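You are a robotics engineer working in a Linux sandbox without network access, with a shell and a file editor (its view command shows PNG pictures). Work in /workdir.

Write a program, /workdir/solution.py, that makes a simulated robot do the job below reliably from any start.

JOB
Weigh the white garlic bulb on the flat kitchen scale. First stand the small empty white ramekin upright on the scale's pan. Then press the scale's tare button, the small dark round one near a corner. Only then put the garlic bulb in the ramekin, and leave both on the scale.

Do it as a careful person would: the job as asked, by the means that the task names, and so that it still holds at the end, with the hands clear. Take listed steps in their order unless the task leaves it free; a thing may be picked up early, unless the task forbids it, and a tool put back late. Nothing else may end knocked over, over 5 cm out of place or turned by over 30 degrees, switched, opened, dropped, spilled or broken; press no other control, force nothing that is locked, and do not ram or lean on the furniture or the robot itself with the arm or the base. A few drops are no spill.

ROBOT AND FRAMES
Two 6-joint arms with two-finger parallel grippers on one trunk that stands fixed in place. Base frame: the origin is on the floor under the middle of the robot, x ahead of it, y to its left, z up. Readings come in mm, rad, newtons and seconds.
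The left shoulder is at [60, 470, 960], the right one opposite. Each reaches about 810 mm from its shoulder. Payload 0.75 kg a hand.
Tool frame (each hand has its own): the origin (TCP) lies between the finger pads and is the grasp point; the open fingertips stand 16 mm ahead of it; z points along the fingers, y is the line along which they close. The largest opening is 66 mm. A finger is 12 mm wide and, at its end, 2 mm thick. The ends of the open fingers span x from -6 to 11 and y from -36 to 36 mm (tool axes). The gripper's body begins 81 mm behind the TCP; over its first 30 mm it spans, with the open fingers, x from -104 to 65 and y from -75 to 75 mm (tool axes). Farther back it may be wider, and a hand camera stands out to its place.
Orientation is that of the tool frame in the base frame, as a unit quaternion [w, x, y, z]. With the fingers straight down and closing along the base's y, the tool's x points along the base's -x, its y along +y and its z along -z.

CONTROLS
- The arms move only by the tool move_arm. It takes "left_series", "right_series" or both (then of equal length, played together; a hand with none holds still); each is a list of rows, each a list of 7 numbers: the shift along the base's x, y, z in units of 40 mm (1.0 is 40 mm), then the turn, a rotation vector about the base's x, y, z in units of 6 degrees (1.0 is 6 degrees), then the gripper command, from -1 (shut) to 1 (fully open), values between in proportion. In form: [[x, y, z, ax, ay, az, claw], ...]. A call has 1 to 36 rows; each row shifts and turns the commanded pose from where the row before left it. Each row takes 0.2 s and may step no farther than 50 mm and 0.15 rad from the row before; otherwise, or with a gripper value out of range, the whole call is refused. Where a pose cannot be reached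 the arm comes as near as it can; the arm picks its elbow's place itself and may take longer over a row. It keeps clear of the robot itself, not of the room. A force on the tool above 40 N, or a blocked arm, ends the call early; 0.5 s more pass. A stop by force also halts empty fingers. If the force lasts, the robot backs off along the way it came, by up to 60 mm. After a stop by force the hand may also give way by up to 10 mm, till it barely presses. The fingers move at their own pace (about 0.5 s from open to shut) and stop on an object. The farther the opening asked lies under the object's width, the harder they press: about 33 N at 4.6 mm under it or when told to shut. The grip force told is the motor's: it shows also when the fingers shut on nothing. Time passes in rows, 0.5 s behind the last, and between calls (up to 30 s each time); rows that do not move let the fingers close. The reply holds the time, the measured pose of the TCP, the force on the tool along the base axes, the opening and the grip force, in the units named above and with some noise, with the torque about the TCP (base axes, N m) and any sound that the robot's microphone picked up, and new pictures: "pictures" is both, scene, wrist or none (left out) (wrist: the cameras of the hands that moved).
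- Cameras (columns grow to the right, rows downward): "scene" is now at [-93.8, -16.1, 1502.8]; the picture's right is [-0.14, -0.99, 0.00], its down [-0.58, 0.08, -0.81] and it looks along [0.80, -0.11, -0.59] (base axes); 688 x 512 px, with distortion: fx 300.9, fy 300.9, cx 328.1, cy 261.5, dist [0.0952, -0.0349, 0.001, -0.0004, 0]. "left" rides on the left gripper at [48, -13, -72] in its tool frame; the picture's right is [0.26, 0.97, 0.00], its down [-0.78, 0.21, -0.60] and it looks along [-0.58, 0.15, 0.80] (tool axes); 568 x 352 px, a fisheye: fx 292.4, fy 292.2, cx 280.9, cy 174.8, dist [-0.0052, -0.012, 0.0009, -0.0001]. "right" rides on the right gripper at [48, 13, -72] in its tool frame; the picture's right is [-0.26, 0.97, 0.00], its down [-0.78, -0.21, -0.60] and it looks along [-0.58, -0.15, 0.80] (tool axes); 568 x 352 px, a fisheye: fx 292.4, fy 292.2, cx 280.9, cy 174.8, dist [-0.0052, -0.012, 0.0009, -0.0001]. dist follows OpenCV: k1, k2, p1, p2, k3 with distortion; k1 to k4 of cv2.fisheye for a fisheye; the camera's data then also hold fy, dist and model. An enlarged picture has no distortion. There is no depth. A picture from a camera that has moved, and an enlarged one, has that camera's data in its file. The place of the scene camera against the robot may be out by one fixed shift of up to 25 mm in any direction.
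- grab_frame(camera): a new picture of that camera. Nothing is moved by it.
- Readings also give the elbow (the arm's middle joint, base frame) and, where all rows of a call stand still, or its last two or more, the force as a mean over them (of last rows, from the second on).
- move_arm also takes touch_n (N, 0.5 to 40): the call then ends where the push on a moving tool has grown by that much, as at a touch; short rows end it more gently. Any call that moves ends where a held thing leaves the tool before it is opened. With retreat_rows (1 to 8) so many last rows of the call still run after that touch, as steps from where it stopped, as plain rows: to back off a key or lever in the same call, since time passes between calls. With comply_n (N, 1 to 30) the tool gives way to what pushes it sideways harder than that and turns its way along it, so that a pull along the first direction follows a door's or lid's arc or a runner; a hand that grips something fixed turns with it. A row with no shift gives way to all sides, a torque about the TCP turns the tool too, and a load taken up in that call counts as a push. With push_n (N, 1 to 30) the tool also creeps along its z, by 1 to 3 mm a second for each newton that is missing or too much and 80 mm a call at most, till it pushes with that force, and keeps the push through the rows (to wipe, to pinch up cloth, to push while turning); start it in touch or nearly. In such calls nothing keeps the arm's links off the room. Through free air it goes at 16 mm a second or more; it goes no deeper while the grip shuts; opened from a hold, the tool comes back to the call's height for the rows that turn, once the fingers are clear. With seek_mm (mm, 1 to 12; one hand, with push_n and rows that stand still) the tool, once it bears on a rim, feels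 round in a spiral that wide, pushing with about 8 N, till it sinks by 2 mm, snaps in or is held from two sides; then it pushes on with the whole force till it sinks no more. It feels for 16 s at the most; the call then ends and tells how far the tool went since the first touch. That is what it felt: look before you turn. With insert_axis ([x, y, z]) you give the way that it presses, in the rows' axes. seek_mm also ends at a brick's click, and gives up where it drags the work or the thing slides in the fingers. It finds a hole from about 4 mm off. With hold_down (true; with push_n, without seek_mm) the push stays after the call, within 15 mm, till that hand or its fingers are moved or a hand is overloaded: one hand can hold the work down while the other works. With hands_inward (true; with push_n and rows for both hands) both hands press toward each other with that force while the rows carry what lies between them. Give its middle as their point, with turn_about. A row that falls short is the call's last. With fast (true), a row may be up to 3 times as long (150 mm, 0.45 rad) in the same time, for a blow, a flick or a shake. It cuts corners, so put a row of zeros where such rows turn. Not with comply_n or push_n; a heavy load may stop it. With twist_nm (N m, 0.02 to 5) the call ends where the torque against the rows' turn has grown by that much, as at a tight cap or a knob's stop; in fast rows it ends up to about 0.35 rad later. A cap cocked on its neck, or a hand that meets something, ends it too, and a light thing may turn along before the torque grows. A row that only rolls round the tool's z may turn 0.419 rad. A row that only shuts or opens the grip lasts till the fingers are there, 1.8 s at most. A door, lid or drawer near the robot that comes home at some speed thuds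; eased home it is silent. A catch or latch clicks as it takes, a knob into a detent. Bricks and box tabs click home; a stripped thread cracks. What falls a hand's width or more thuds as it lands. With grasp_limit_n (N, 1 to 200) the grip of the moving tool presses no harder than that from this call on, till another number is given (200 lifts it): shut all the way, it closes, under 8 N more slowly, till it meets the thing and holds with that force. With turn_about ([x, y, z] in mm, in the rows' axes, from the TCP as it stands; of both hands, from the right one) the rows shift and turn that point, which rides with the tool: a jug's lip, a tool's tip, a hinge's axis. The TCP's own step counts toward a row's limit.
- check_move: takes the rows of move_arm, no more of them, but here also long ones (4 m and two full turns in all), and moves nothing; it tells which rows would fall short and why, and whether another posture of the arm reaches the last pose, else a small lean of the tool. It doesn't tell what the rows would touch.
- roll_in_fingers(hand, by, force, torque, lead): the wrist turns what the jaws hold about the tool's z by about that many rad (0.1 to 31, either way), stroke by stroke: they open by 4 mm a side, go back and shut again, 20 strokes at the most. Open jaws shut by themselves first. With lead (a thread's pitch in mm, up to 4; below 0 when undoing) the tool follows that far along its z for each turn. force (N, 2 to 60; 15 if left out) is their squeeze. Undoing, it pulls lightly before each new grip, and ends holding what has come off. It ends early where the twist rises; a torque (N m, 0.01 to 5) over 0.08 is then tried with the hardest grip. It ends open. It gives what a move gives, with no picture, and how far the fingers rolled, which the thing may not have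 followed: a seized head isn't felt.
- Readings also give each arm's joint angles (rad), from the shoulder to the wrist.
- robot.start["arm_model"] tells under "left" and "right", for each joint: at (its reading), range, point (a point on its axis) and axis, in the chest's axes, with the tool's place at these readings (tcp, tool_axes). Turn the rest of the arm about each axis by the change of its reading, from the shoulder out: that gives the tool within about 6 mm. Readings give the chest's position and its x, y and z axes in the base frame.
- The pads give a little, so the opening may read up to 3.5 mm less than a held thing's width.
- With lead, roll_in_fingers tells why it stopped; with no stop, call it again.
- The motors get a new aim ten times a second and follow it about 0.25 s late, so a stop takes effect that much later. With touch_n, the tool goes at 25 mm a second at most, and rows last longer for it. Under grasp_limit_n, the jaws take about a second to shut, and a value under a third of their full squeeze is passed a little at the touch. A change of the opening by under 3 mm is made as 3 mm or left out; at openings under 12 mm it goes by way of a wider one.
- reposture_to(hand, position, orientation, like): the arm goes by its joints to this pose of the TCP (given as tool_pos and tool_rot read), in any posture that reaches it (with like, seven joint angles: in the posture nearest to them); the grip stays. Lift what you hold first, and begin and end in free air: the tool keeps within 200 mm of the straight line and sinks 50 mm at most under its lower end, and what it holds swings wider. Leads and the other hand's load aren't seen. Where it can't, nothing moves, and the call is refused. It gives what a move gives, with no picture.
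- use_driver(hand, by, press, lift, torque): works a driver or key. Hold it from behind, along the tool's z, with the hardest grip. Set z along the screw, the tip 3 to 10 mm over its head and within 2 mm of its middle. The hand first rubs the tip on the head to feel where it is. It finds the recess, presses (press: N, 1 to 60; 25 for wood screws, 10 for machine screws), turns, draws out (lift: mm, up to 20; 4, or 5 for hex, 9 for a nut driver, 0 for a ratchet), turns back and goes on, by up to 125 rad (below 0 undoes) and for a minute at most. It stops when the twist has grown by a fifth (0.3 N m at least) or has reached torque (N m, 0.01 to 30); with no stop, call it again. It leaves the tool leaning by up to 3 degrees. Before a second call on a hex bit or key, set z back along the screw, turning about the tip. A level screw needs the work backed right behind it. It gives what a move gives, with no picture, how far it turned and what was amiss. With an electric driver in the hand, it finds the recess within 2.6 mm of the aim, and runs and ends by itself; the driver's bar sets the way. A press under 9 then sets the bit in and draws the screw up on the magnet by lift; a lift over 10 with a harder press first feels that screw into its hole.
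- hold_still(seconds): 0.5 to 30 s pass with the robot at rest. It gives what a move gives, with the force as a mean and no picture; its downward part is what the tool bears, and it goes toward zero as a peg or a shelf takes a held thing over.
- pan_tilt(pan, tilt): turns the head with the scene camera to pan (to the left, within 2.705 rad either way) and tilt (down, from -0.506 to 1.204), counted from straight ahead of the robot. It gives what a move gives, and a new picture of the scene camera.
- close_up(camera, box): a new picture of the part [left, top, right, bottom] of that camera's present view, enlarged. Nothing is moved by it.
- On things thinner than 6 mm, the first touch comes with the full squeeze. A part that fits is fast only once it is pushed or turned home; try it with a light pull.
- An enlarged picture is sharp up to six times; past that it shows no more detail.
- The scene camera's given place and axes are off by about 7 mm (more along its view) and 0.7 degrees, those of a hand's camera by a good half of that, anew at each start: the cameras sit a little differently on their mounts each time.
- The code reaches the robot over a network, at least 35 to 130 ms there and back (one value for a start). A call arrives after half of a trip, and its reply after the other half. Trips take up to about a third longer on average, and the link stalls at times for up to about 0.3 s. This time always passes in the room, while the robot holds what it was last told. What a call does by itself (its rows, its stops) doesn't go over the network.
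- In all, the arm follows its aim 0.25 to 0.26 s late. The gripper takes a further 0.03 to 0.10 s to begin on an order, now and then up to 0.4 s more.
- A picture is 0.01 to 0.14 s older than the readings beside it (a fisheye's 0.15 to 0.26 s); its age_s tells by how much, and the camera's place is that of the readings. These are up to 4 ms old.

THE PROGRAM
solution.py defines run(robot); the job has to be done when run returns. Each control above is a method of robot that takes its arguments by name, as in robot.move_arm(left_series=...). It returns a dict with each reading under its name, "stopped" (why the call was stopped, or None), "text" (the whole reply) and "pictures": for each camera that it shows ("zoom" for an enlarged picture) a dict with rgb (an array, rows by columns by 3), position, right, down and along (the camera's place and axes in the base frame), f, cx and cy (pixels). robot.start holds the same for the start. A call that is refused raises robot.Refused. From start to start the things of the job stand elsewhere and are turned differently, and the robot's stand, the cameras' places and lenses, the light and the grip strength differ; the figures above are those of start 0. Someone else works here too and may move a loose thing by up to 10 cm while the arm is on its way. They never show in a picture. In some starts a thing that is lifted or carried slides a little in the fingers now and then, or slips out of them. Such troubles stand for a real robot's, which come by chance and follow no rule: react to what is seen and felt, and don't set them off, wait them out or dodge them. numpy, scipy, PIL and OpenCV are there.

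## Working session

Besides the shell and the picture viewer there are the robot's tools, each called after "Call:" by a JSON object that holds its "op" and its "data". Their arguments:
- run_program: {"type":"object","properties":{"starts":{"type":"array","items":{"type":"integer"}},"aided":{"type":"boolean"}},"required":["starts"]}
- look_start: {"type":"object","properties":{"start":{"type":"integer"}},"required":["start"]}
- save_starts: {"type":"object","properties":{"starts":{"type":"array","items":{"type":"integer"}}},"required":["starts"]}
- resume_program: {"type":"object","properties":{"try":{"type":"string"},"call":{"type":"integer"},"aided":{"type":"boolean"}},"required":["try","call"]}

Start 0 reads:
time_s: 0.0
left_tool_pos: [268.9, 109.6, 1132.4]
left_tool_rot: [-0.004, 0.0, 1.0, 0.003]
left_ft_force: [-0.4, -0.8, 2.0]
left_torque: [0.04, 0.03, -0.01]
left_width: 66.0
left_finger_force: 0.0
left_joint angles: [1.044, 0.262, 0.0, 0.976, 0.003, 1.915, 1.044]
left_elbow: [128.0, 352.9, 1234.2]
right_tool_pos: [276.8, -87.3, 1131.7]
right_tool_rot: [-0.003, -0.001, 1.0, -0.005]
right_ft_force: [-0.3, 0.2, -0.2]
right_torque: [0.01, 0.03, 0.0]
right_width: 66.0
right_finger_force: 0.0
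right_joint angles: [1.056, 0.372, 0.0, 0.81, 0.0, 1.97, 1.054]
right_elbow: [141.0, -326.9, 1218.0]
chest position: [-0.1, -0.1, 960.0]
chest axes: [[1.0, 0.0004, 0.0], [-0.0004, 1.0, 0.0], [0.0, 0.0, 1.0]]
head pan, tilt: [-0.141, 0.628]
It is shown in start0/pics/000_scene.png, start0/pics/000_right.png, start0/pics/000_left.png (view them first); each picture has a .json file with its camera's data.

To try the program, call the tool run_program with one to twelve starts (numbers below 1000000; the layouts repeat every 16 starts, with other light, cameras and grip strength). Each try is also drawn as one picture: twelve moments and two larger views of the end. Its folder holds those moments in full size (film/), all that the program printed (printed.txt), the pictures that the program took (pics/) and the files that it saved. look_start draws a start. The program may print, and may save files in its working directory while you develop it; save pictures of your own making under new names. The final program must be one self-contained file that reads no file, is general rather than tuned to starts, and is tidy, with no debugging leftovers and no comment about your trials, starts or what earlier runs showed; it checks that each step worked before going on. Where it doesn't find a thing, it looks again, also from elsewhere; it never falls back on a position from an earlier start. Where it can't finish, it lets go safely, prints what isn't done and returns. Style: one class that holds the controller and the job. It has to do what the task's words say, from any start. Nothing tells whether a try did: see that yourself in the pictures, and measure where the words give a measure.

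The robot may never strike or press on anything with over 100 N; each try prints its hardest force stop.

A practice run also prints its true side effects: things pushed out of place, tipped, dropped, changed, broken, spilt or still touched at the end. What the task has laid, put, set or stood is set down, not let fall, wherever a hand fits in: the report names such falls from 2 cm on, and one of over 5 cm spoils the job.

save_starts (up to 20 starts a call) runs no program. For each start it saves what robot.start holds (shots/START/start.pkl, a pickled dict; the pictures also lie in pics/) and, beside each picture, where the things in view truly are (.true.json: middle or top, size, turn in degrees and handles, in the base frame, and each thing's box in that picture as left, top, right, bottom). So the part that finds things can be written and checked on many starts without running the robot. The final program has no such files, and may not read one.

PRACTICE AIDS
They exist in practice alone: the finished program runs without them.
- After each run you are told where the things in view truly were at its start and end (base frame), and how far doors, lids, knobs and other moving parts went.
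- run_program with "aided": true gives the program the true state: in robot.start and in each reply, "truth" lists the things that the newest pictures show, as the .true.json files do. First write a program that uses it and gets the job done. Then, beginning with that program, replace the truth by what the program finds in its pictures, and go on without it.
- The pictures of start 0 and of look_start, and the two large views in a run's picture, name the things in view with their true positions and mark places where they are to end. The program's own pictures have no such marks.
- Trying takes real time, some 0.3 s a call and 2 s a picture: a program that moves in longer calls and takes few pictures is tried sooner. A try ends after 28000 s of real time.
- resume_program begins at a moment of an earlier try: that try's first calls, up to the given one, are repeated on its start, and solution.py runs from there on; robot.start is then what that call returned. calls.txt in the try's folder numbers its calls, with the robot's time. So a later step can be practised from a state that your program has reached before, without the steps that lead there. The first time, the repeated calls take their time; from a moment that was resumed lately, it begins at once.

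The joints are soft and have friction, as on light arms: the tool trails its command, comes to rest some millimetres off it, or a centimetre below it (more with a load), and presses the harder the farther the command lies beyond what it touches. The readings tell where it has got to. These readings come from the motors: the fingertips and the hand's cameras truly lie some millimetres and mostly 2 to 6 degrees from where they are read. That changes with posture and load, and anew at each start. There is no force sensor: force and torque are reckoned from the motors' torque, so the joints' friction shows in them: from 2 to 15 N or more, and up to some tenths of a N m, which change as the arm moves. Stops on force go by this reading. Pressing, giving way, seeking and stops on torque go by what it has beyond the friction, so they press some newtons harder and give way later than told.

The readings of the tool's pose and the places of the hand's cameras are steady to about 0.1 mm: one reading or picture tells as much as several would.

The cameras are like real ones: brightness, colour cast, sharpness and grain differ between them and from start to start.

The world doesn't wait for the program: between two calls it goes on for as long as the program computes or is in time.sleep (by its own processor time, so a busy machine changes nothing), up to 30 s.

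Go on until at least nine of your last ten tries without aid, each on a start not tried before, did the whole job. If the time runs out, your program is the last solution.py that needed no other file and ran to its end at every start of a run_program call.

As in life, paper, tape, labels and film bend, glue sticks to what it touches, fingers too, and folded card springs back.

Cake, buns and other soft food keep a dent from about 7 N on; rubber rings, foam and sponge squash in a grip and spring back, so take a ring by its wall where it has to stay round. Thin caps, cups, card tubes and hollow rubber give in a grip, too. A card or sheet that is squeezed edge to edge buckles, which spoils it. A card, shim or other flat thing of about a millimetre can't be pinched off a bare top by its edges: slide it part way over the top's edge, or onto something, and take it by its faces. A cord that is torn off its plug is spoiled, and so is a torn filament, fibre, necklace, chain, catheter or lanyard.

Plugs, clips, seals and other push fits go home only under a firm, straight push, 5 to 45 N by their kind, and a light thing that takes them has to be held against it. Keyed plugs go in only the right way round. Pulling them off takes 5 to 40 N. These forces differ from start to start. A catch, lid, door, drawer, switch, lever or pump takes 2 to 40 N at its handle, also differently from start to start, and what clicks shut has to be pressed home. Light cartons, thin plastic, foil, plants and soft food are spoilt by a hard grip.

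```bash
cd /workdir; ls -laR . | head -50; cat start0/pics/*.json; nproc; free -g; python3 -c "import cv2, scipy, numpy; print(cv2.__version__, scipy.__version__, numpy.__version__)"; pip list 2>/dev/null
```

```text
.:
total 16
drwxr-xr-x  4 agent agent 4096 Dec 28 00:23 .
drwxr-xr-x 22 root  root  4096 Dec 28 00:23 ..
drwxr-xr-x  2 agent agent 4096 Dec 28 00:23 pics
drwxr-xr-x  3 agent agent 4096 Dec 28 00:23 start0

./pics:
total 8
drwxr-xr-x 2 agent agent 4096 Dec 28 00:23 .
drwxr-xr-x 4 agent agent 4096 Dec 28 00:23 ..

./start0:
total 12
drwxr-xr-x 3 agent agent 4096 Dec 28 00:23 .
drwxr-xr-x 4 agent agent 4096 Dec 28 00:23 ..
drwxr-xr-x 2 agent agent 4096 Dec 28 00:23 pics

./start0/pics:
total 1120
drwxr-xr-x 2 agent agent   4096 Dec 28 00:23 .
drwxr-xr-x 3 agent agent   4096 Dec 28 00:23 ..
-rw-r--r-- 1 agent agent    272 Jan  1  1970 000_left.json
-rw-r--r-- 1 agent agent 309854 Jan  1  1970 000_left.png
-rw-r--r-- 1 agent agent    274 Jan  1  1970 000_right.json
-rw-r--r-- 1 agent agent 264255 Jan  1  1970 000_right.png
-rw-r--r-- 1 agent agent    275 Jan  1  1970 000_scene.json
-rw-r--r-- 1 agent agent 547820 Jan  1  1970 000_scene.png
{"position": [220.9, 94.8, 1205.2], "right": [-0.2566, 0.9665, 0.0112], "down": [0.7808, 0.2005, 0.5917], "along": [0.5696, 0.1605, -0.8061], "f": 292.4, "cx": 280.9, "cy": 174.8, "fy": 292.2, "dist": [-0.0052, -0.012, 0.0009, -0.0001], "model": "fisheye", "age_s": 0.224}{"position": [229.3, -74.7, 1204.4], "right": [0.2537, 0.9673, -0.0104], "down": [0.7797, -0.1982, 0.5939], "along": [0.5723, -0.1588, -0.8045], "f": 292.4, "cx": 280.9, "cy": 174.8, "fy": 292.2, "dist": [-0.0052, -0.012, 0.0009, -0.0001], "model": "fisheye", "age_s": 0.23}{"position": [-93.8, -16.1, 1502.8], "right": [-0.1399, -0.9902, 0.0], "down": [-0.5822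, 0.0822, -0.8089], "along": [0.8009, -0.1131, -0.5879], "f": 300.9, "cx": 328.1, "cy": 261.5, "fy": 300.9, "dist": [0.0952, -0.0349, 0.001, -0.0004, 0], "model": "radial", "age_s": 0.045}2
               total        used        free      shared  buff/cache   available
Mem:               3           0           3           0           0           3
Swap:              0           0           0
4.12.0 1.16.1 2.3.5
```

View /workdir/start0/pics/000_scene.png

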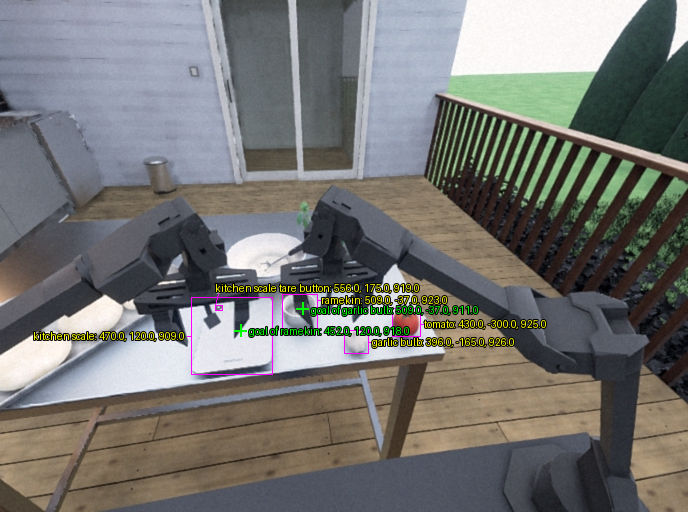

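View /workdir/start0/pics/000_right.png

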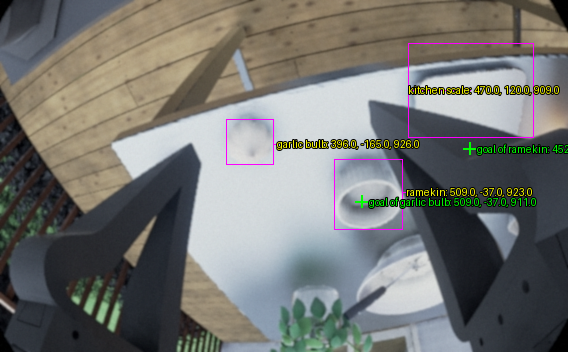

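View /workdir/start0/pics/000_left.png

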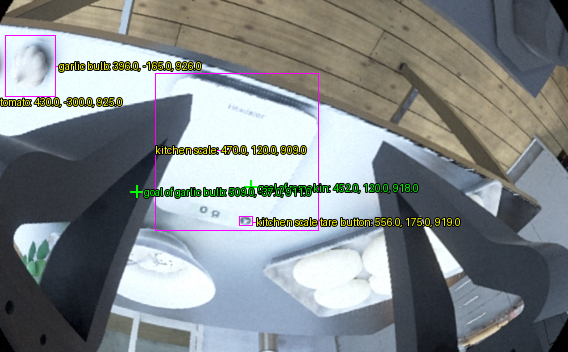

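Call:
{"op": "save_starts", "data": {"starts": [0,1,2,3,4,5,6,7,8,9,10,11,12,13,14,15]}}

```text
shots/0: start.pkl, pics/000_scene.true.json, pics/000_right.true.json, pics/000_left.true.json
shots/1: start.pkl, pics/000_scene.true.json, pics/000_right.true.json, pics/000_left.true.json
shots/2: start.pkl, pics/000_scene.true.json, pics/000_right.true.json, pics/000_left.true.json
shots/3: start.pkl, pics/000_scene.true.json, pics/000_right.true.json, pics/000_left.true.json
shots/4: start.pkl, pics/000_scene.true.json, pics/000_right.true.json, pics/000_left.true.json
shots/5: start.pkl, pics/000_scene.true.json, pics/000_right.true.json, pics/000_left.true.json
shots/6: start.pkl, pics/000_scene.true.json, pics/000_right.true.json, pics/000_left.true.json
shots/7: start.pkl, pics/000_scene.true.json, pics/000_right.true.json, pics/000_left.true.json
shots/8: start.pkl, pics/000_scene.true.json, pics/000_right.true.json, pics/000_left.true.json
shots/9: start.pkl, pics/000_scene.true.json, pics/000_right.true.json, pics/000_left.true.json
shots/10: start.pkl, pics/000_scene.true.json, pics/000_right.true.json, pics/000_left.true.json
shots/11: start.pkl, pics/000_scene.true.json, pics/000_right.true.json, pics/000_left.true.json
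shots/12: start.pkl, pics/000_scene.true.json, pics/000_right.true.json, pics/000_left.true.json
shots/13: start.pkl, pics/000_scene.true.json, pics/000_right.true.json, pics/000_left.true.json
shots/14: start.pkl, pics/000_scene.true.json, pics/000_right.true.json, pics/000_left.true.json
shots/15: start.pkl, pics/000_scene.true.json, pics/000_right.true.json, pics/000_left.true.json
```

```bash
cd /workdir; ls -R shots/0; cat shots/0/pics/000_scene.true.json; echo; python3 -c "
import pickle
s=pickle.load(open('shots/0/start.pkl','rb'))
for k,v in s.items():
    if k=='pictures':
        for c,p in v.items(): print(c,{a:(b if a!='rgb' else b.shape) for a,b in p.items()})
    else: print(k,repr(v))
"
python3 - <<'E'
import json
for i in range(16):
    d=json.load(open(f'/workdir/shots/{i}/pics/000_scene.true.json'))
    print(i,json.dumps(d))
E
```

```text
shots/0:
pics
start.pkl

shots/0/pics:
000_left.json
000_left.png
000_left.true.json
000_right.json
000_right.png
000_right.true.json
000_scene.json
000_scene.png
000_scene.true.json
{"time_s": 0.0, "things": [{"name": "ramekin", "centre": [509.0, -37.0, 923.0], "size": [90.0, 88.0, 46.0], "yaw": 85.0, "tilt": 0, "foot_top_z": [900.0, 946.0], "box": [282, 294, 317, 329]}, {"name": "kitchen scale pan", "top": [452.0, 120.0, 918.0], "size": [146.0, 140.0], "yaw": 90.0}, {"name": "kitchen scale tare button", "centre": [556.0, 175.0, 919.0], "handles": [[556.0, 175.0, 921.0]], "moves": "slides", "axis": [0.0, 0.0, -1.0], "now": -0.0, "shut_open": [0.0, 2.0], "box": [215, 305, 222, 310]}, {"name": "garlic bulb", "centre": [396.0, -165.0, 926.0], "size": [56.0, 56.0, 51.0], "yaw": -118.0, "tilt": 0, "foot_top_z": [900.0, 951.0], "box": [344, 330, 368, 353]}, {"name": "kitchen scale", "centre": [470.0, 120.0, 909.0], "size":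 [170.0, 220.0, 18.0], "yaw": 90.0, "tilt": 0, "foot_top_z": [900.0, 918.0], "box": [191, 297, 272, 374]}, {"name": "tomato", "centre": [430.0, -300.0, 925.0], "size": [66.0, 66.0, 50.0], "yaw": 90.0, "tilt": 0, "foot_top_z": [900.0, 950.0], "box": [392, 308, 420, 336]}]}
stopped None
text 'time_s: 0.0\nleft_tool_pos: [268.9, 109.6, 1132.4]\nleft_tool_rot: [-0.004, 0.0, 1.0, 0.003]\nleft_ft_force: [-0.4, -0.8, 2.0]\nleft_torque: [0.04, 0.03, -0.01]\nleft_width: 66.0\nleft_finger_force: 0.0\nleft_joint angles: [1.044, 0.262, 0.0, 0.976, 0.003, 1.915, 1.044]\nleft_elbow: [128.0, 352.9, 1234.2]\nright_tool_pos: [276.8, -87.3, 1131.7]\nright_tool_rot: [-0.003, -0.001, 1.0, -0.005]\nright_ft_force: [-0.3, 0.2, -0.2]\nright_torque: [0.01, 0.03, 0.0]\nright_width: 66.0\nright_finger_force: 0.0\nright_joint angles: [1.056, 0.372, 0.0, 0.81, 0.0, 1.97, 1.054]\nright_elbow: [141.0, -326.9, 1218.0]\nchest position: [-0.1, -0.1, 960.0]\nchest axes: [[1.0, 0.0004, 0.0], [-0.0004, 1.0, 0.0], [0.0, 0.0, 1.0]]\nhead pan, tilt: [-0.141, 0.628]'
time_s 0.0
left_tool_pos [268.9, 109.6, 1132.4]
left_tool_rot [-0.004, 0.0, 1.0, 0.003]
left_ft_force [-0.4, -0.8, 2.0]
left_torque [0.04, 0.03, -0.01]
left_width 66.0
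left_finger_force 0.0
left_joint angles [1.044, 0.262, 0.0, 0.976, 0.003, 1.915, 1.044]
left_elbow [128.0, 352.9, 1234.2]
right_tool_pos [276.8, -87.3, 1131.7]
right_tool_rot [-0.003, -0.001, 1.0, -0.005]
right_ft_force [-0.3, 0.2, -0.2]
right_torque [0.01, 0.03, 0.0]
right_width 66.0
right_finger_force 0.0
right_joint angles [1.056, 0.372, 0.0, 0.81, 0.0, 1.97, 1.054]
right_elbow [141.0, -326.9, 1218.0]
chest position [-0.1, -0.1, 960.0]
chest axes [[1.0, 0.0004, 0.0], [-0.0004, 1.0, 0.0], [0.0, 0.0, 1.0]]
head pan, tilt [-0.141, 0.628]
scene {'position': array([ -93.8,  -16.1, 1502.8]), 'right': array([-0.1399, -0.9902,  0.    ]), 'down': array([-0.5822,  0.0822, -0.8089]), 'along': array([ 0.8009, -0.1131, -0.5879]), 'f': 300.9, 'cx': 328.1, 'cy': 261.5, 'fy': 300.9, 'dist': array([ 0.0952, -0.0349,  0.001 , -0.0004,  0.    ]), 'model': 'radial', 'age_s': 0.045, 'rgb': (512, 688, 3)}
right {'position': array([ 229.3,  -74.7, 1204.4]), 'right': array([ 0.2537,  0.9673, -0.0104]), 'down': array([ 0.7797, -0.1982,  0.5939]), 'along': array([ 0.5723, -0.1588, -0.8045]), 'f': 292.4, 'cx': 280.9, 'cy': 174.8, 'fy': 292.2, 'dist': array([-0.0052, -0.012 ,  0.0009, -0.0001]), 'model': 'fisheye', 'age_s': 0.23, 'rgb': (352, 568, 3)}
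left {'position': array([ 220.9,   94.8, 1205.2]), 'right': array([-0.2566,  0.9665,  0.0112]), 'down': array([0.7808, 0.2005, 0.5917]), 'along': array([ 0.5696,  0.1605, -0.8061]), 'f': 292.4, 'cx': 280.9, 'cy': 174.8, 'fy': 292.2, 'dist': array([-0.0052, -0.012 ,  0.0009, -0.0001]), 'model': 'fisheye', 'age_s': 0.224, 'rgb': (352, 568, 3)}
arm_model {'left': {'at': [1.04388, 0.26232, 0.0, 0.97599, 0.00367, 1.91428, 1.04423], 'range': [[-3.05433, 3.05433], [-1.81514, 1.22173], [0.0, 0.0], [0.03491, 3.10669], [-3.05433, 3.05433], [-1.8326, 2.19911], [-3.05433, 3.05433]], 'point': [[60.0, 470.0, -48.0], [60.0, 470.0, 0.0], [60.0, 470.0, 0.0], [128.1, 353.0, 274.3], [223.1, 189.6, 339.5], [270.7, 107.9, 372.2], [269.8, 108.7, 267.4]], 'axis': [[0.0, 0.0, -1.0], [0.8643, 0.5029, 0.0], [0.0, 0.0, 0.0], [0.8643, 0.5029, 0.0], [-0.4754, 0.817, -0.3263], [0.8649, 0.5019, -0.0035], [0.0086, -0.0078, 0.9999]], 'slides': [False, False, False, False, False, False, False], 'tcp': [269.0, 109.5, 172.4], 'tool_axes': [[-1.0, 0.0001, 0.0078], [0.0001, 1.0, 0.0078], [-0.0078, 0.0078, -0.9999]]}, 'right': {'at': [1.0554, 0.37176, 0.0, 0.81053, 0.00017, 1.97117, 1.05331], 'range': [[-3.05433, 3.05433], [-1.81514, 1.22173], [0.0, 0.0], [0.03491, 3.10669], [-3.05433, 3.05433], [-1.8326, 2.19911], [-3.05433, 3.05433]], 'point': [[60.0, -470.0, -48.1], [60.0, -470.0, 0.0], [60.0, -470.0, 0.0], [141.1, -326.9, 257.9], [232.3, -165.8, 333.6], [277.9, -85.3, 371.5], [277.3, -86.4, 266.7]], 'axis': [[0.0, 0.0, 1.0], [-0.8701, 0.4929, 0.0], [0.0, 0.0, 0.0], [-0.8701, 0.4929, 0.0], [0.4562, 0.8053, 0.3787], [-0.8701, 0.4928, 0.0002], [-0.0061, -0.0103, -0.9999]], 'slides': [False, False, False, False, False, False, False], 'tcp': [276.8, -87.4, 171.7], 'tool_axes': [[-1.0, -0.0013, 0.0053], [-0.0013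, 0.9999, -0.0103], [-0.0053, -0.0103, -0.9999]]}}
0 {"time_s": 0.0, "things": [{"name": "ramekin", "centre": [509.0, -37.0, 923.0], "size": [90.0, 88.0, 46.0], "yaw": 85.0, "tilt": 0, "foot_top_z": [900.0, 946.0], "box": [282, 294, 317, 329]}, {"name": "kitchen scale pan", "top": [452.0, 120.0, 918.0], "size": [146.0, 140.0], "yaw": 90.0}, {"name": "kitchen scale tare button", "centre": [556.0, 175.0, 919.0], "handles": [[556.0, 175.0, 921.0]], "moves": "slides", "axis": [0.0, 0.0, -1.0], "now": -0.0, "shut_open": [0.0, 2.0], "box": [215, 305, 222, 310]}, {"name": "garlic bulb", "centre": [396.0, -165.0, 926.0], "size": [56.0, 56.0, 51.0], "yaw": -118.0, "tilt": 0, "foot_top_z": [900.0, 951.0], "box": [344, 330, 368, 353]}, {"name": "kitchen scale", "centre": [470.0, 120.0, 909.0], "size": [170.0, 220.0, 18.0], "yaw": 90.0, "tilt": 0, "foot_top_z": [900.0, 918.0], "box": [191, 297, 272, 374]}, {"name": "tomato", "centre": [430.0, -300.0, 925.0], "size": [66.0, 66.0, 50.0], "yaw": 90.0, "tilt": 0, "foot_top_z": [900.0, 950.0], "box": [392, 308, 420, 336]}]}
1 {"time_s": 0.0, "things": [{"name": "ramekin", "centre": [341.0, -94.0, 923.0], "size": [90.0, 88.0, 46.0], "yaw": -138.0, "tilt": 0, "foot_top_z": [900.0, 946.0], "box": [360, 196, 406, 243]}, {"name": "kitchen scale pan", "top": [352.0, 120.0, 918.0], "size": [146.0, 140.0], "yaw": 90.0}, {"name": "kitchen scale tare button", "centre": [456.0, 175.0, 919.0], "handles": [[456.0, 175.0, 921.0]], "moves": "slides", "axis": [0.0, 0.0, -1.0], "now": -0.0, "shut_open": [0.0, 2.0], "box": [252, 179, 261, 185]}, {"name": "garlic bulb", "centre": [395.0, -203.0, 926.0], "size": [56.0, 56.0, 51.0], "yaw": -164.0, "tilt": 0, "foot_top_z": [900.0, 951.0], "box": [417, 189, 445, 215]}, {"name": "kitchen scale", "centre": [370.0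, 120.0, 909.0], "size": [170.0, 220.0, 18.0], "yaw": 90.0, "tilt": 0, "foot_top_z": [900.0, 918.0], "box": [231, 175, 320, 255]}, {"name": "tomato", "centre": [330.0, -300.0, 925.0], "size": [66.0, 66.0, 50.0], "yaw": 90.0, "tilt": 0, "foot_top_z": [900.0, 950.0], "box": [468, 206, 507, 241]}, {"name": "flour bowl", "centre": [615.0, 46.0, 940.0], "size": [237.0, 237.0, 79.0], "yaw": 90.0, "tilt": 0, "foot_top_z": [900.0, 979.0], "box": [264, 86, 367, 158]}, {"name": "serving spoon", "centre": [619.0, 1.0, 955.0], "size": [222.0, 46.0, 27.0], "yaw": 93.0, "tilt": 30, "foot_top_z": [888.0, 1023.0], "box": [318, 104, 363, 135]}, {"name": "basil sprig", "centre": [673.0, -143.0, 986.0], "size": [99.0, 83.0, 156.0], "yaw": 88.0, "tilt": 38, "foot_top_z": [888.0, 1085.0], "box": [379, 67, 409, 120]}, {"name": "basil sprig", "centre": [677.0, -193.0, 995.0], "size": [101.0, 97.0, 167.0], "yaw": 89.0, "tilt": 33, "foot_top_z": [889.0, 1101.0]}]}
2 {"time_s": 0.0, "things": [{"name": "ramekin", "centre": [352.0, -69.0, 923.0], "size": [90.0, 88.0, 46.0], "yaw": 179.0, "tilt": 0, "foot_top_z": [900.0, 946.0], "box": [274, 296, 319, 343]}, {"name": "kitchen scale pan", "top": [402.0, 120.0, 918.0], "size": [146.0, 140.0], "yaw": 90.0}, {"name": "kitchen scale tare button", "centre": [506.0, 175.0, 919.0], "handles": [[506.0, 175.0, 921.0]], "moves": "slides", "axis": [0.0, 0.0, -1.0], "now": -0.0, "shut_open": [0.0, 2.0], "box": [176, 283, 185, 290]}, {"name": "garlic bulb", "centre": [466.0, -188.0, 926.0], "size": [56.0, 56.0, 51.0], "yaw": -135.0, "tilt": 0, "foot_top_z": [900.0, 951.0], "box": [327, 265, 351, 287]}, {"name": "kitchen scale", "centre": [420.0, 120.0, 909.0], "size": [170.0, 220.0, 18.0], "yaw": 90.0, "tilt": 0, "foot_top_z": [900.0, 918.0], "box": [153, 273, 247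, 365]}, {"name": "tomato", "centre": [380.0, -300.0, 925.0], "size": [66.0, 66.0, 50.0], "yaw": 90.0, "tilt": 0, "foot_top_z": [900.0, 950.0], "box": [382, 277, 412, 308]}, {"name": "flour bowl", "centre": [665.0, 46.0, 940.0], "size": [237.0, 237.0, 79.0], "yaw": 90.0, "tilt": 0, "foot_top_z": [900.0, 979.0], "box": [190, 196, 281, 256]}, {"name": "serving spoon", "centre": [669.0, 1.0, 955.0], "size": [222.0, 46.0, 27.0], "yaw": 93.0, "tilt": 30, "foot_top_z": [888.0, 1023.0], "box": [241, 200, 289, 235]}]}
3 {"time_s": 0.0, "things": [{"name": "ramekin", "centre": [444.0, -24.0, 923.0], "size": [90.0, 88.0, 46.0], "yaw": 58.0, "tilt": 0, "foot_top_z": [900.0, 946.0], "box": [340, 304, 376, 342]}, {"name": "kitchen scale pan", "top": [402.0, 170.0, 918.0], "size": [146.0, 140.0], "yaw": 90.0}, {"name": "kitchen scale tare button", "centre": [506.0, 225.0, 919.0], "handles": [[506.0, 225.0, 921.0]], "moves": "slides", "axis": [0.0, 0.0, -1.0], "now": -0.0, "shut_open": [0.0, 2.0], "box": [266, 299, 272, 304]}, {"name": "garlic bulb", "centre": [440.0, -135.0, 926.0], "size": [56.0, 56.0, 51.0], "yaw": 109.0, "tilt": 0, "foot_top_z": [900.0, 951.0], "box": [391, 317, 414, 339]}, {"name": "tomato", "centre": [380.0, -250.0, 925.0], "size": [66.0, 66.0, 50.0], "yaw": 90.0, "tilt": 0, "foot_top_z": [900.0, 950.0], "box": [441, 335, 473, 366]}, {"name": "kitchen scale", "centre": [420.0, 170.0, 909.0], "size": [170.0, 220.0, 18.0], "yaw": 90.0, "tilt": 0, "foot_top_z": [900.0, 918.0], "box": [236, 296, 319, 368]}, {"name": "serving spoon", "centre": [669.0, 51.0, 955.0], "size": [222.0, 46.0, 27.0], "yaw": 93.0, "tilt": 30, "foot_top_z": [888.0, 1023.0], "box": [317, 245, 368, 272]}]}
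4 {"time_s": 0.0, "things": [{"name": "ramekin", "centre": [432.0, -133.0, 923.0], "size": [90.0, 88.0, 46.0], "yaw": 0.0, "tilt": 0, "foot_top_z": [900.0, 946.0], "box": [309, 198, 342, 232]}, {"name": "kitchen scale pan", "top": [452.0, 70.0, 918.0], "size": [146.0, 140.0], "yaw": 90.0}, {"name": "kitchen scale tare button", "centre": [556.0, 125.0, 919.0], "handles": [[556.0, 125.0, 921.0]], "moves": "slides", "axis": [0.0, 0.0, -1.0], "now": -0.0, "shut_open": [0.0, 2.0], "box": [227, 198, 234, 203]}, {"name": "garlic bulb", "centre": [387.0, -251.0, 926.0], "size": [56.0, 56.0, 51.0], "yaw": 106.0, "tilt": 0, "foot_top_z": [900.0, 951.0], "box": [360, 211, 380, 231]}, {"name": "kitchen scale", "centre": [470.0, 70.0, 909.0], "size": [170.0, 220.0, 18.0], "yaw": 90.0, "tilt": 0, "foot_top_z": [900.0, 918.0], "box": [220, 190, 287, 254]}, {"name": "tomato", "centre": [430.0, -350.0, 925.0], "size": [66.0, 66.0, 50.0], "yaw": 90.0, "tilt": 0, "foot_top_z": [900.0, 950.0], "box": [387, 192, 411, 215]}]}
5 {"time_s": 0.0, "things": [{"name": "ramekin", "centre": [368.0, -171.0, 923.0], "size": [90.0, 88.0, 46.0], "yaw": 136.0, "tilt": 0, "foot_top_z": [900.0, 946.0], "box": [383, 279, 426, 322]}, {"name": "kitchen scale pan", "top": [402.0, 70.0, 918.0], "size": [146.0, 140.0], "yaw": 90.0}, {"name": "kitchen scale tare button", "centre": [506.0, 125.0, 919.0], "handles": [[506.0, 125.0, 921.0]], "moves": "slides", "axis": [0.0, 0.0, -1.0], "now": -0.0, "shut_open": [0.0, 2.0], "box": [277, 255, 285, 261]}, {"name": "garlic bulb", "centre": [459.0, -304.0, 926.0], "size": [56.0, 56.0, 51.0], "yaw": 97.0, "tilt": 0, "foot_top_z": [900.0, 951.0], "box": [441, 262, 465, 286]}, {"name": "kitchen scale", "centre": [420.0, 70.0, 909.0], "size": [170.0, 220.0, 18.0], "yaw": 90.0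, "tilt": 0, "foot_top_z": [900.0, 918.0], "box": [256, 253, 334, 323]}, {"name": "tomato", "centre": [380.0, -350.0, 925.0], "size": [66.0, 66.0, 50.0], "yaw": 90.0, "tilt": 0, "foot_top_z": [900.0, 950.0], "box": [467, 282, 501, 313]}, {"name": "serving spoon", "centre": [669.0, -49.0, 955.0], "size": [222.0, 46.0, 27.0], "yaw": 93.0, "tilt": 30, "foot_top_z": [888.0, 1023.0], "box": [327, 193, 385, 224]}, {"name": "flour bowl", "centre": [665.0, -4.0, 940.0], "size": [237.0, 237.0, 79.0], "yaw": 90.0, "tilt": 0, "foot_top_z": [900.0, 979.0], "box": [290, 184, 373, 239]}]}
6 {"time_s": 0.0, "things": [{"name": "ramekin", "centre": [436.0, -52.0, 923.0], "size": [90.0, 88.0, 46.0], "yaw": 32.0, "tilt": 0, "foot_top_z": [900.0, 946.0], "box": [377, 249, 415, 286]}, {"name": "kitchen scale pan", "top": [452.0, 120.0, 918.0], "size": [146.0, 140.0], "yaw": 90.0}, {"name": "kitchen scale tare button", "centre": [556.0, 175.0, 919.0], "handles": [[556.0, 175.0, 921.0]], "moves": "slides", "axis": [0.0, 0.0, -1.0], "now": -0.0, "shut_open": [0.0, 2.0], "box": [316, 226, 322, 230]}, {"name": "garlic bulb", "centre": [472.0, -169.0, 926.0], "size": [56.0, 56.0, 51.0], "yaw": -74.0, "tilt": 0, "foot_top_z": [900.0, 951.0], "box": [430, 257, 453, 276]}, {"name": "kitchen scale", "centre": [470.0, 120.0, 909.0], "size": [170.0, 220.0, 18.0], "yaw": 90.0, "tilt": 0, "foot_top_z": [900.0, 918.0], "box": [292, 224, 366, 286]}, {"name": "tomato", "centre": [430.0, -300.0, 925.0], "size": [66.0, 66.0, 50.0], "yaw": 90.0, "tilt": 0, "foot_top_z": [900.0, 950.0], "box": [485, 271, 520, 300]}]}
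7 {"time_s": 0.0, "things": [{"name": "ramekin", "centre": [484.0, -111.0, 923.0], "size": [90.0, 88.0, 46.0], "yaw": -98.0, "tilt": 0, "foot_top_z": [900.0, 946.0], "box": [269, 207, 302, 240]}, {"name": "kitchen scale pan", "top": [402.0, 70.0, 918.0], "size": [146.0, 140.0], "yaw": 90.0}, {"name": "kitchen scale tare button", "centre": [506.0, 125.0, 919.0], "handles": [[506.0, 125.0, 921.0]], "moves": "slides", "axis": [0.0, 0.0, -1.0], "now": -0.0, "shut_open": [0.0, 2.0]}, {"name": "garlic bulb", "centre": [383.0, -160.0, 926.0], "size": [56.0, 56.0, 51.0], "yaw": 99.0, "tilt": 0, "foot_top_z": [900.0, 951.0], "box": [303, 235, 324, 256]}, {"name": "kitchen scale", "centre": [420.0, 70.0, 909.0], "size": [170.0, 220.0, 18.0], "yaw": 90.0, "tilt": 0, "foot_top_z": [900.0, 918.0], "box": [185, 222, 263, 300]}, {"name": "tomato", "centre": [380.0, -350.0, 925.0], "size": [66.0, 66.0, 50.0], "yaw": 90.0, "tilt": 0, "foot_top_z": [900.0, 950.0], "box": [367, 217, 391, 241]}, {"name": "serving spoon", "centre": [669.0, -49.0, 955.0], "size": [222.0, 46.0, 27.0], "yaw": 93.0, "tilt": 30, "foot_top_z": [888.0, 1023.0], "box": [232, 156, 282, 198]}, {"name": "basil sprig", "centre": [723.0, -194.0, 986.0], "size": [99.0, 83.0, 156.0], "yaw": 88.0, "tilt": 38, "foot_top_z": [888.0, 1085.0], "box": [276, 132, 302, 169]}, {"name": "basil sprig", "centre": [727.0, -244.0, 995.0], "size": [101.0, 97.0, 167.0], "yaw": 89.0, "tilt": 33, "foot_top_z": [889.0, 1101.0], "box": [296, 122, 319, 161]}]}
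8 {"time_s": 0.0, "things": [{"name": "ramekin", "centre": [522.0, -90.0, 923.0], "size": [90.0, 88.0, 46.0], "yaw": 89.0, "tilt": 0, "foot_top_z": [900.0, 946.0], "box": [254, 236, 285, 267]}, {"name": "kitchen scale pan", "top": [452.0, 70.0, 918.0], "size": [146.0, 140.0], "yaw": 90.0}, {"name": "kitchen scale tare button", "centre": [556.0, 125.0, 919.0], "handles": [[556.0, 125.0, 921.0]], "moves": "slides", "axis": [0.0, 0.0, -1.0], "now": -0.0, "shut_open": [0.0, 2.0], "box": [190, 260, 196, 265]}, {"name": "garlic bulb", "centre": [516.0, -259.0, 926.0], "size": [56.0, 56.0, 51.0], "yaw": 151.0, "tilt": 0, "foot_top_z": [900.0, 951.0], "box": [314, 232, 332, 250]}, {"name": "kitchen scale", "centre": [470.0, 70.0, 909.0], "size": [170.0, 220.0, 18.0], "yaw": 90.0, "tilt": 0, "foot_top_z": [900.0, 918.0], "box": [182, 248, 254, 319]}, {"name": "tomato", "centre": [430.0, -350.0, 925.0], "size": [66.0, 66.0, 50.0], "yaw": 90.0, "tilt": 0, "foot_top_z": [900.0, 950.0], "box": [350, 240, 371, 262]}]}
9 {"time_s": 0.0, "things": [{"name": "ramekin", "centre": [394.0, -181.0, 923.0], "size": [90.0, 88.0, 46.0], "yaw": -7.0, "tilt": 0, "foot_top_z": [900.0, 946.0], "box": [381, 249, 424, 291]}, {"name": "kitchen scale pan", "top": [452.0, 120.0, 918.0], "size": [146.0, 140.0], "yaw": 90.0}, {"name": "kitchen scale tare button", "centre": [556.0, 175.0, 919.0], "handles": [[556.0, 175.0, 921.0]], "moves": "slides", "axis": [0.0, 0.0, -1.0], "now": -0.0, "shut_open": [0.0, 2.0], "box": [245, 228, 253, 234]}, {"name": "garlic bulb", "centre": [576.0, -170.0, 926.0], "size": [56.0, 56.0, 51.0], "yaw": -171.0, "tilt": 0, "foot_top_z": [900.0, 951.0], "box": [384, 212, 393, 230]}, {"name": "kitchen scale", "centre": [470.0, 120.0, 909.0], "size": [170.0, 220.0, 18.0], "yaw":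 90.0, "tilt": 0, "foot_top_z": [900.0, 918.0], "box": [226, 223, 304, 293]}, {"name": "tomato", "centre": [430.0, -300.0, 925.0], "size": [66.0, 66.0, 50.0], "yaw": 90.0, "tilt": 0, "foot_top_z": [900.0, 950.0], "box": [435, 241, 466, 270]}]}
10 {"time_s": 0.0, "things": [{"name": "ramekin", "centre": [438.0, -69.0, 923.0], "size": [90.0, 88.0, 46.0], "yaw": 61.0, "tilt": 0, "foot_top_z": [900.0, 946.0], "box": [303, 239, 335, 272]}, {"name": "kitchen scale pan", "top": [452.0, 120.0, 918.0], "size": [146.0, 140.0], "yaw": 90.0}, {"name": "kitchen scale tare button", "centre": [556.0, 175.0, 919.0], "handles": [[556.0, 175.0, 921.0]], "moves": "slides", "axis": [0.0, 0.0, -1.0], "now": -0.0, "shut_open": [0.0, 2.0]}, {"name": "garlic bulb", "centre": [505.0, -196.0, 926.0], "size": [56.0, 56.0, 51.0], "yaw": -178.0, "tilt": 0, "foot_top_z": [900.0, 951.0], "box": [349, 227, 368, 245]}, {"name": "kitchen scale", "centre": [470.0, 120.0, 909.0], "size": [170.0, 220.0, 18.0], "yaw": 90.0, "tilt": 0, "foot_top_z": [900.0, 918.0], "box": [216, 229, 284, 291]}, {"name": "tomato", "centre": [430.0, -300.0, 925.0], "size": [66.0, 66.0, 50.0], "yaw": 90.0, "tilt": 0, "foot_top_z": [900.0, 950.0], "box": [388, 237, 413, 260]}]}
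11 {"time_s": 0.0, "things": [{"name": "ramekin", "centre": [413.0, -44.0, 923.0], "size": [90.0, 88.0, 46.0], "yaw": -161.0, "tilt": 0, "foot_top_z": [900.0, 946.0], "box": [335, 254, 367, 288]}, {"name": "kitchen scale pan", "top": [452.0, 120.0, 918.0], "size": [146.0, 140.0], "yaw": 90.0}, {"name": "kitchen scale tare button", "centre": [556.0, 175.0, 919.0], "handles": [[556.0, 175.0, 921.0]], "moves": "slides", "axis": [0.0, 0.0, -1.0], "now": -0.0, "shut_open": [0.0, 2.0]}, {"name": "garlic bulb", "centre": [413.0, -165.0, 926.0], "size": [56.0, 56.0, 51.0], "yaw": -149.0, "tilt": 0, "foot_top_z": [900.0, 951.0], "box": [383, 263, 404, 282]}, {"name": "kitchen scale", "centre": [470.0, 120.0, 909.0], "size": [170.0, 220.0, 18.0], "yaw": 90.0, "tilt": 0, "foot_top_z": [900.0, 918.0], "box": [259, 233, 324, 287]}, {"name": "tomato", "centre": [430.0, -300.0, 925.0], "size": [66.0, 66.0, 50.0], "yaw": 90.0, "tilt": 0, "foot_top_z": [900.0, 950.0], "box": [430, 256, 457, 280]}]}
12 {"time_s": 0.0, "things": [{"name": "ramekin", "centre": [506.0, -90.0, 923.0], "size": [90.0, 88.0, 46.0], "yaw": 163.0, "tilt": 0, "foot_top_z": [900.0, 946.0], "box": [375, 162, 415, 201]}, {"name": "kitchen scale pan", "top": [452.0, 70.0, 918.0], "size": [146.0, 140.0], "yaw": 90.0}, {"name": "kitchen scale tare button", "centre": [556.0, 125.0, 919.0], "handles": [[556.0, 125.0, 921.0]], "moves": "slides", "axis": [0.0, 0.0, -1.0], "now": -0.0, "shut_open": [0.0, 2.0], "box": [306, 163, 313, 168]}, {"name": "garlic bulb", "centre": [409.0, -198.0, 926.0], "size": [56.0, 56.0, 51.0], "yaw": 126.0, "tilt": 0, "foot_top_z": [900.0, 951.0], "box": [429, 202, 455, 227]}, {"name": "kitchen scale", "centre": [470.0, 70.0, 909.0], "size": [170.0, 220.0, 18.0], "yaw": 90.0, "tilt": 0, "foot_top_z":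 [900.0, 918.0], "box": [288, 160, 364, 228]}, {"name": "tomato", "centre": [430.0, -350.0, 925.0], "size": [66.0, 66.0, 50.0], "yaw": 90.0, "tilt": 0, "foot_top_z": [900.0, 950.0], "box": [494, 194, 531, 224]}]}
13 {"time_s": 0.0, "things": [{"name": "ramekin", "centre": [402.0, -39.0, 923.0], "size": [90.0, 88.0, 46.0], "yaw": -102.0, "tilt": 0, "foot_top_z": [900.0, 946.0], "box": [349, 298, 383, 334]}, {"name": "kitchen scale pan", "top": [452.0, 120.0, 918.0], "size": [146.0, 140.0], "yaw": 90.0}, {"name": "kitchen scale tare button", "centre": [556.0, 175.0, 919.0], "handles": [[556.0, 175.0, 921.0]], "moves": "slides", "axis": [0.0, 0.0, -1.0], "now": -0.0, "shut_open": [0.0, 2.0]}, {"name": "garlic bulb", "centre": [445.0, -210.0, 926.0], "size": [56.0, 56.0, 51.0], "yaw": -158.0, "tilt": 0, "foot_top_z": [900.0, 951.0], "box": [415, 299, 437, 320]}, {"name": "kitchen scale", "centre": [470.0, 120.0, 909.0], "size": [170.0, 220.0, 18.0], "yaw": 90.0, "tilt": 0, "foot_top_z": [900.0, 918.0], "box": [275, 272, 341, 328]}, {"name": "tomato", "centre": [430.0, -300.0, 925.0], "size": [66.0, 66.0, 50.0], "yaw": 90.0, "tilt": 0, "foot_top_z": [900.0, 950.0], "box": [449, 302, 478, 327]}]}
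14 {"time_s": 0.0, "things": [{"name": "ramekin", "centre": [424.0, -79.0, 923.0], "size": [90.0, 88.0, 46.0], "yaw": -72.0, "tilt": 0, "foot_top_z": [900.0, 946.0], "box": [371, 267, 406, 302]}, {"name": "kitchen scale pan", "top": [452.0, 120.0, 918.0], "size": [146.0, 140.0], "yaw": 90.0}, {"name": "kitchen scale tare button", "centre": [556.0, 175.0, 919.0], "handles": [[556.0, 175.0, 921.0]], "moves": "slides", "axis": [0.0, 0.0, -1.0], "now": -0.0, "shut_open": [0.0, 2.0]}, {"name": "garlic bulb", "centre": [525.0, -192.0, 926.0], "size": [56.0, 56.0, 51.0], "yaw": -161.0, "tilt": 0, "foot_top_z": [900.0, 951.0], "box": [415, 256, 435, 274]}, {"name": "kitchen scale", "centre": [470.0, 120.0, 909.0], "size": [170.0, 220.0, 18.0], "yaw": 90.0, "tilt": 0, "foot_top_z": [900.0, 918.0], "box": [283, 243, 350, 299]}, {"name": "tomato", "centre": [430.0, -300.0, 925.0], "size": [66.0, 66.0, 50.0], "yaw": 90.0, "tilt": 0, "foot_top_z": [900.0, 950.0], "box": [458, 279, 489, 305]}]}
15 {"time_s": 0.0, "things": [{"name": "ramekin", "centre": [469.0, 24.0, 923.0], "size": [90.0, 88.0, 46.0], "yaw": -34.0, "tilt": 0, "foot_top_z": [900.0, 946.0], "box": [357, 266, 399, 308]}, {"name": "kitchen scale pan", "top": [452.0, 220.0, 918.0], "size": [146.0, 140.0], "yaw": 90.0}, {"name": "kitchen scale tare button", "centre": [556.0, 275.0, 919.0], "handles": [[556.0, 275.0, 921.0]], "moves": "slides", "axis": [0.0, 0.0, -1.0], "now": -0.0, "shut_open": [0.0, 2.0]}, {"name": "garlic bulb", "centre": [477.0, -94.0, 926.0], "size": [56.0, 56.0, 51.0], "yaw": -8.0, "tilt": 0, "foot_top_z": [900.0, 951.0], "box": [417, 284, 444, 307]}, {"name": "kitchen scale", "centre": [470.0, 220.0, 909.0], "size": [170.0, 220.0, 18.0], "yaw": 90.0, "tilt": 0, "foot_top_z": [900.0, 918.0], "box": [244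, 244, 337, 318]}, {"name": "tomato", "centre": [430.0, -200.0, 925.0], "size": [66.0, 66.0, 50.0], "yaw": 90.0, "tilt": 0, "foot_top_z": [900.0, 950.0], "box": [468, 300, 505, 334]}]}
```

```bash
cd /workdir; mkdir -p dev; cat > dev/mont.py <<'E'
import sys, cv2, numpy as np
def mont(files, cols, out, scale=1.0, labels=None):
    ims=[cv2.imread(f) if isinstance(f,str) else f for f in files]
    h=max(i.shape[0] for i in ims); w=max(i.shape[1] for i in ims)
    rows=(len(ims)+cols-1)//cols
    M=np.zeros((rows*h,cols*w,3),np.uint8)
    for k,i in enumerate(ims):
        i=i.copy()
        if labels: cv2.putText(i,str(labels[k]),(5,20),cv2.FONT_HERSHEY_SIMPLEX,0.6,(0,0,255),2)
        M[k//cols*h:k//cols*h+i.shape[0],k%cols*w:k%cols*w+i.shape[1]]=i
    if scale!=1: M=cv2.resize(M,None,fx=scale,fy=scale,interpolation=cv2.INTER_AREA if scale<1 else cv2.INTER_CUBIC)
    cv2.imwrite(out,M)
if __name__=='__main__':
    mont(sys.argv[4:],int(sys.argv[2]),sys.argv[1],float(sys.argv[3]),labels=[f[-28:] for f in sys.argv[4:]])
E
python3 dev/mont.py dev/m1.png 3 1 shots/{0,1,2,3,4,5}/pics/000_scene.png
python3 dev/mont.py dev/m2.png 3 1 shots/{6,7,8,9,10,11}/pics/000_scene.png
python3 dev/mont.py dev/m3.png 2 1 shots/{12,13,14,15}/pics/000_scene.png
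python3 - <<'E'
import pickle
for i in range(16):
    s=pickle.load(open(f'/workdir/shots/{i}/start.pkl','rb'))
    print(i,s['left_tool_pos'],s['right_tool_pos'],s['chest position'],s['head pan, tilt'],s['pictures']['scene']['position'],s['pictures']['scene']['f'],s['pictures']['scene']['rgb'].shape,s['pictures']['left']['f'],s['pictures']['left']['rgb'].shape, s['left_tool_rot'])
E
```

```text
0 [268.9, 109.6, 1132.4] [276.8, -87.3, 1131.7] [-0.1, -0.1, 960.0] [-0.141, 0.628] [ -93.8  -16.1 1502.8] 300.9 (512, 688, 3) 292.4 (352, 568, 3) [-0.004, 0.0, 1.0, 0.003]
1 [276.5, 88.4, 1131.7] [270.6, -104.1, 1132.0] [-0.1, 0.1, 960.0] [0.002, 0.969] [-1.1660e+02  1.0000e-01  1.4677e+03] 345.7 (512, 688, 3) 292.4 (352, 568, 3) [-0.003, 0.0, 1.0, 0.005]
2 [277.9, 85.2, 1131.8] [256.7, -134.2, 1132.3] [0.0, -0.1, 959.8] [-0.227, 0.726] [-101.1  -24.5 1491.9] 338.0 (512, 688, 3) 292.4 (352, 568, 3) [-0.002, 0.0, 1.0, 0.005]
3 [259.4, 131.0, 1153.5] [283.3, -63.2, 1132.3] [0.0, 0.1, 960.0] [0.096, 0.628] [ -93.2   11.  1502.8] 303.5 (512, 688, 3) 292.4 (352, 568, 3) [-0.002, 0.0, 1.0, 0.004]
4 [285.0, 53.8, 1131.1] [294.3, -198.2, 1161.7] [0.0, -0.1, 959.8] [-0.222, 0.946] [-116.9  -20.2 1469.8] 273.3 (512, 688, 3) 292.4 (352, 568, 3) [-0.004, 0.002, 1.0, 0.005]
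5 [278.6, 81.7, 1132.5] [283.6, -213.1, 1133.1] [0.1, -0.1, 960.0] [0.03, 0.756] [-100.2    3.2 1488.8] 317.7 (512, 688, 3) 292.4 (352, 568, 3) [-0.003, 0.001, 1.0, 0.005]
6 [271.1, 103.8, 1132.3] [256.9, -134.0, 1132.7] [-0.1, 0.1, 960.2] [0.208, 0.791] [-104.9   21.6 1485. ] 298.0 (512, 688, 3) 292.4 (352, 568, 3) [-0.001, 0.0, 1.0, 0.005]
7 [273.7, 96.4, 1132.0] [303.6, -182.3, 1133.0] [0.1, 0.2, 960.0] [-0.323, 0.888] [-114.9  -30.8 1475.3] 271.5 (512, 688, 3) 292.4 (352, 568, 3) [-0.004, 0.001, 1.0, 0.006]
8 [277.8, 84.1, 1131.9] [238.2, -670.7, 1123.9] [-0.2, 0.1, 960.0] [-0.356, 0.763] [-107.4  -37.1 1488. ] 273.1 (512, 688, 3) 292.4 (352, 568, 3) [-0.003, 0.0, 1.0, 0.005]
9 [271.7, 102.0, 1132.2] [261.6, -125.9, 1132.1] [-0.1, -0.1, 960.0] [-0.061, 0.813] [-104.3   -6.3 1482.7] 331.3 (512, 688, 3) 292.4 (352, 568, 3) [-0.004, 0.001, 1.0, 0.004]
10 [264.9, 118.4, 1132.0] [274.4, -94.9, 1131.9] [-0.0, -0.1, 959.9] [-0.14, 0.813] [-105.2  -14.3 1482.6] 279.0 (512, 688, 3) 292.4 (352, 568, 3) [-0.004, 0.0, 1.0, 0.004]
11 [267.5, 112.7, 1132.6] [260.0, -127.9, 1132.7] [0.0, -0.0, 960.0] [0.016, 0.791] [-102.6    1.6 1485. ] 273.1 (512, 688, 3) 292.4 (352, 568, 3) [-0.002, 0.0, 1.0, 0.004]
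12 [283.1, 66.5, 1130.8] [301.1, -186.9, 1160.6] [0.2, 0.1, 960.1] [0.08, 0.962] [-116.3    7.2 1468.2] 320.4 (512, 688, 3) 292.4 (352, 568, 3) [-0.004, 0.0, 1.0, 0.006]
13 [276.0, 89.6, 1131.5] [260.0, -128.1, 1132.6] [0.1, 0.1, 960.1] [0.084, 0.654] [ -94.5    9.4 1499.9] 271.0 (512, 688, 3) 292.4 (352, 568, 3) [-0.002, 0.001, 1.0, 0.006]
14 [275.1, 94.3, 1132.5] [271.1, -103.8, 1132.1] [-0.1, 0.1, 960.1] [0.147, 0.733] [-100.    15.9 1491.1] 273.6 (512, 688, 3) 292.4 (352, 568, 3) [-0.003, 0.0, 1.0, 0.004]
15 [276.6, 222.0, 1133.3] [300.5, -470.2, 1158.2] [-0.0, 0.1, 960.1] [0.208, 0.742] [-101.6   22.2 1490.3] 341.0 (512, 688, 3) 292.4 (352, 568, 3) [-0.003, 0.0, 1.0, 0.003]
```

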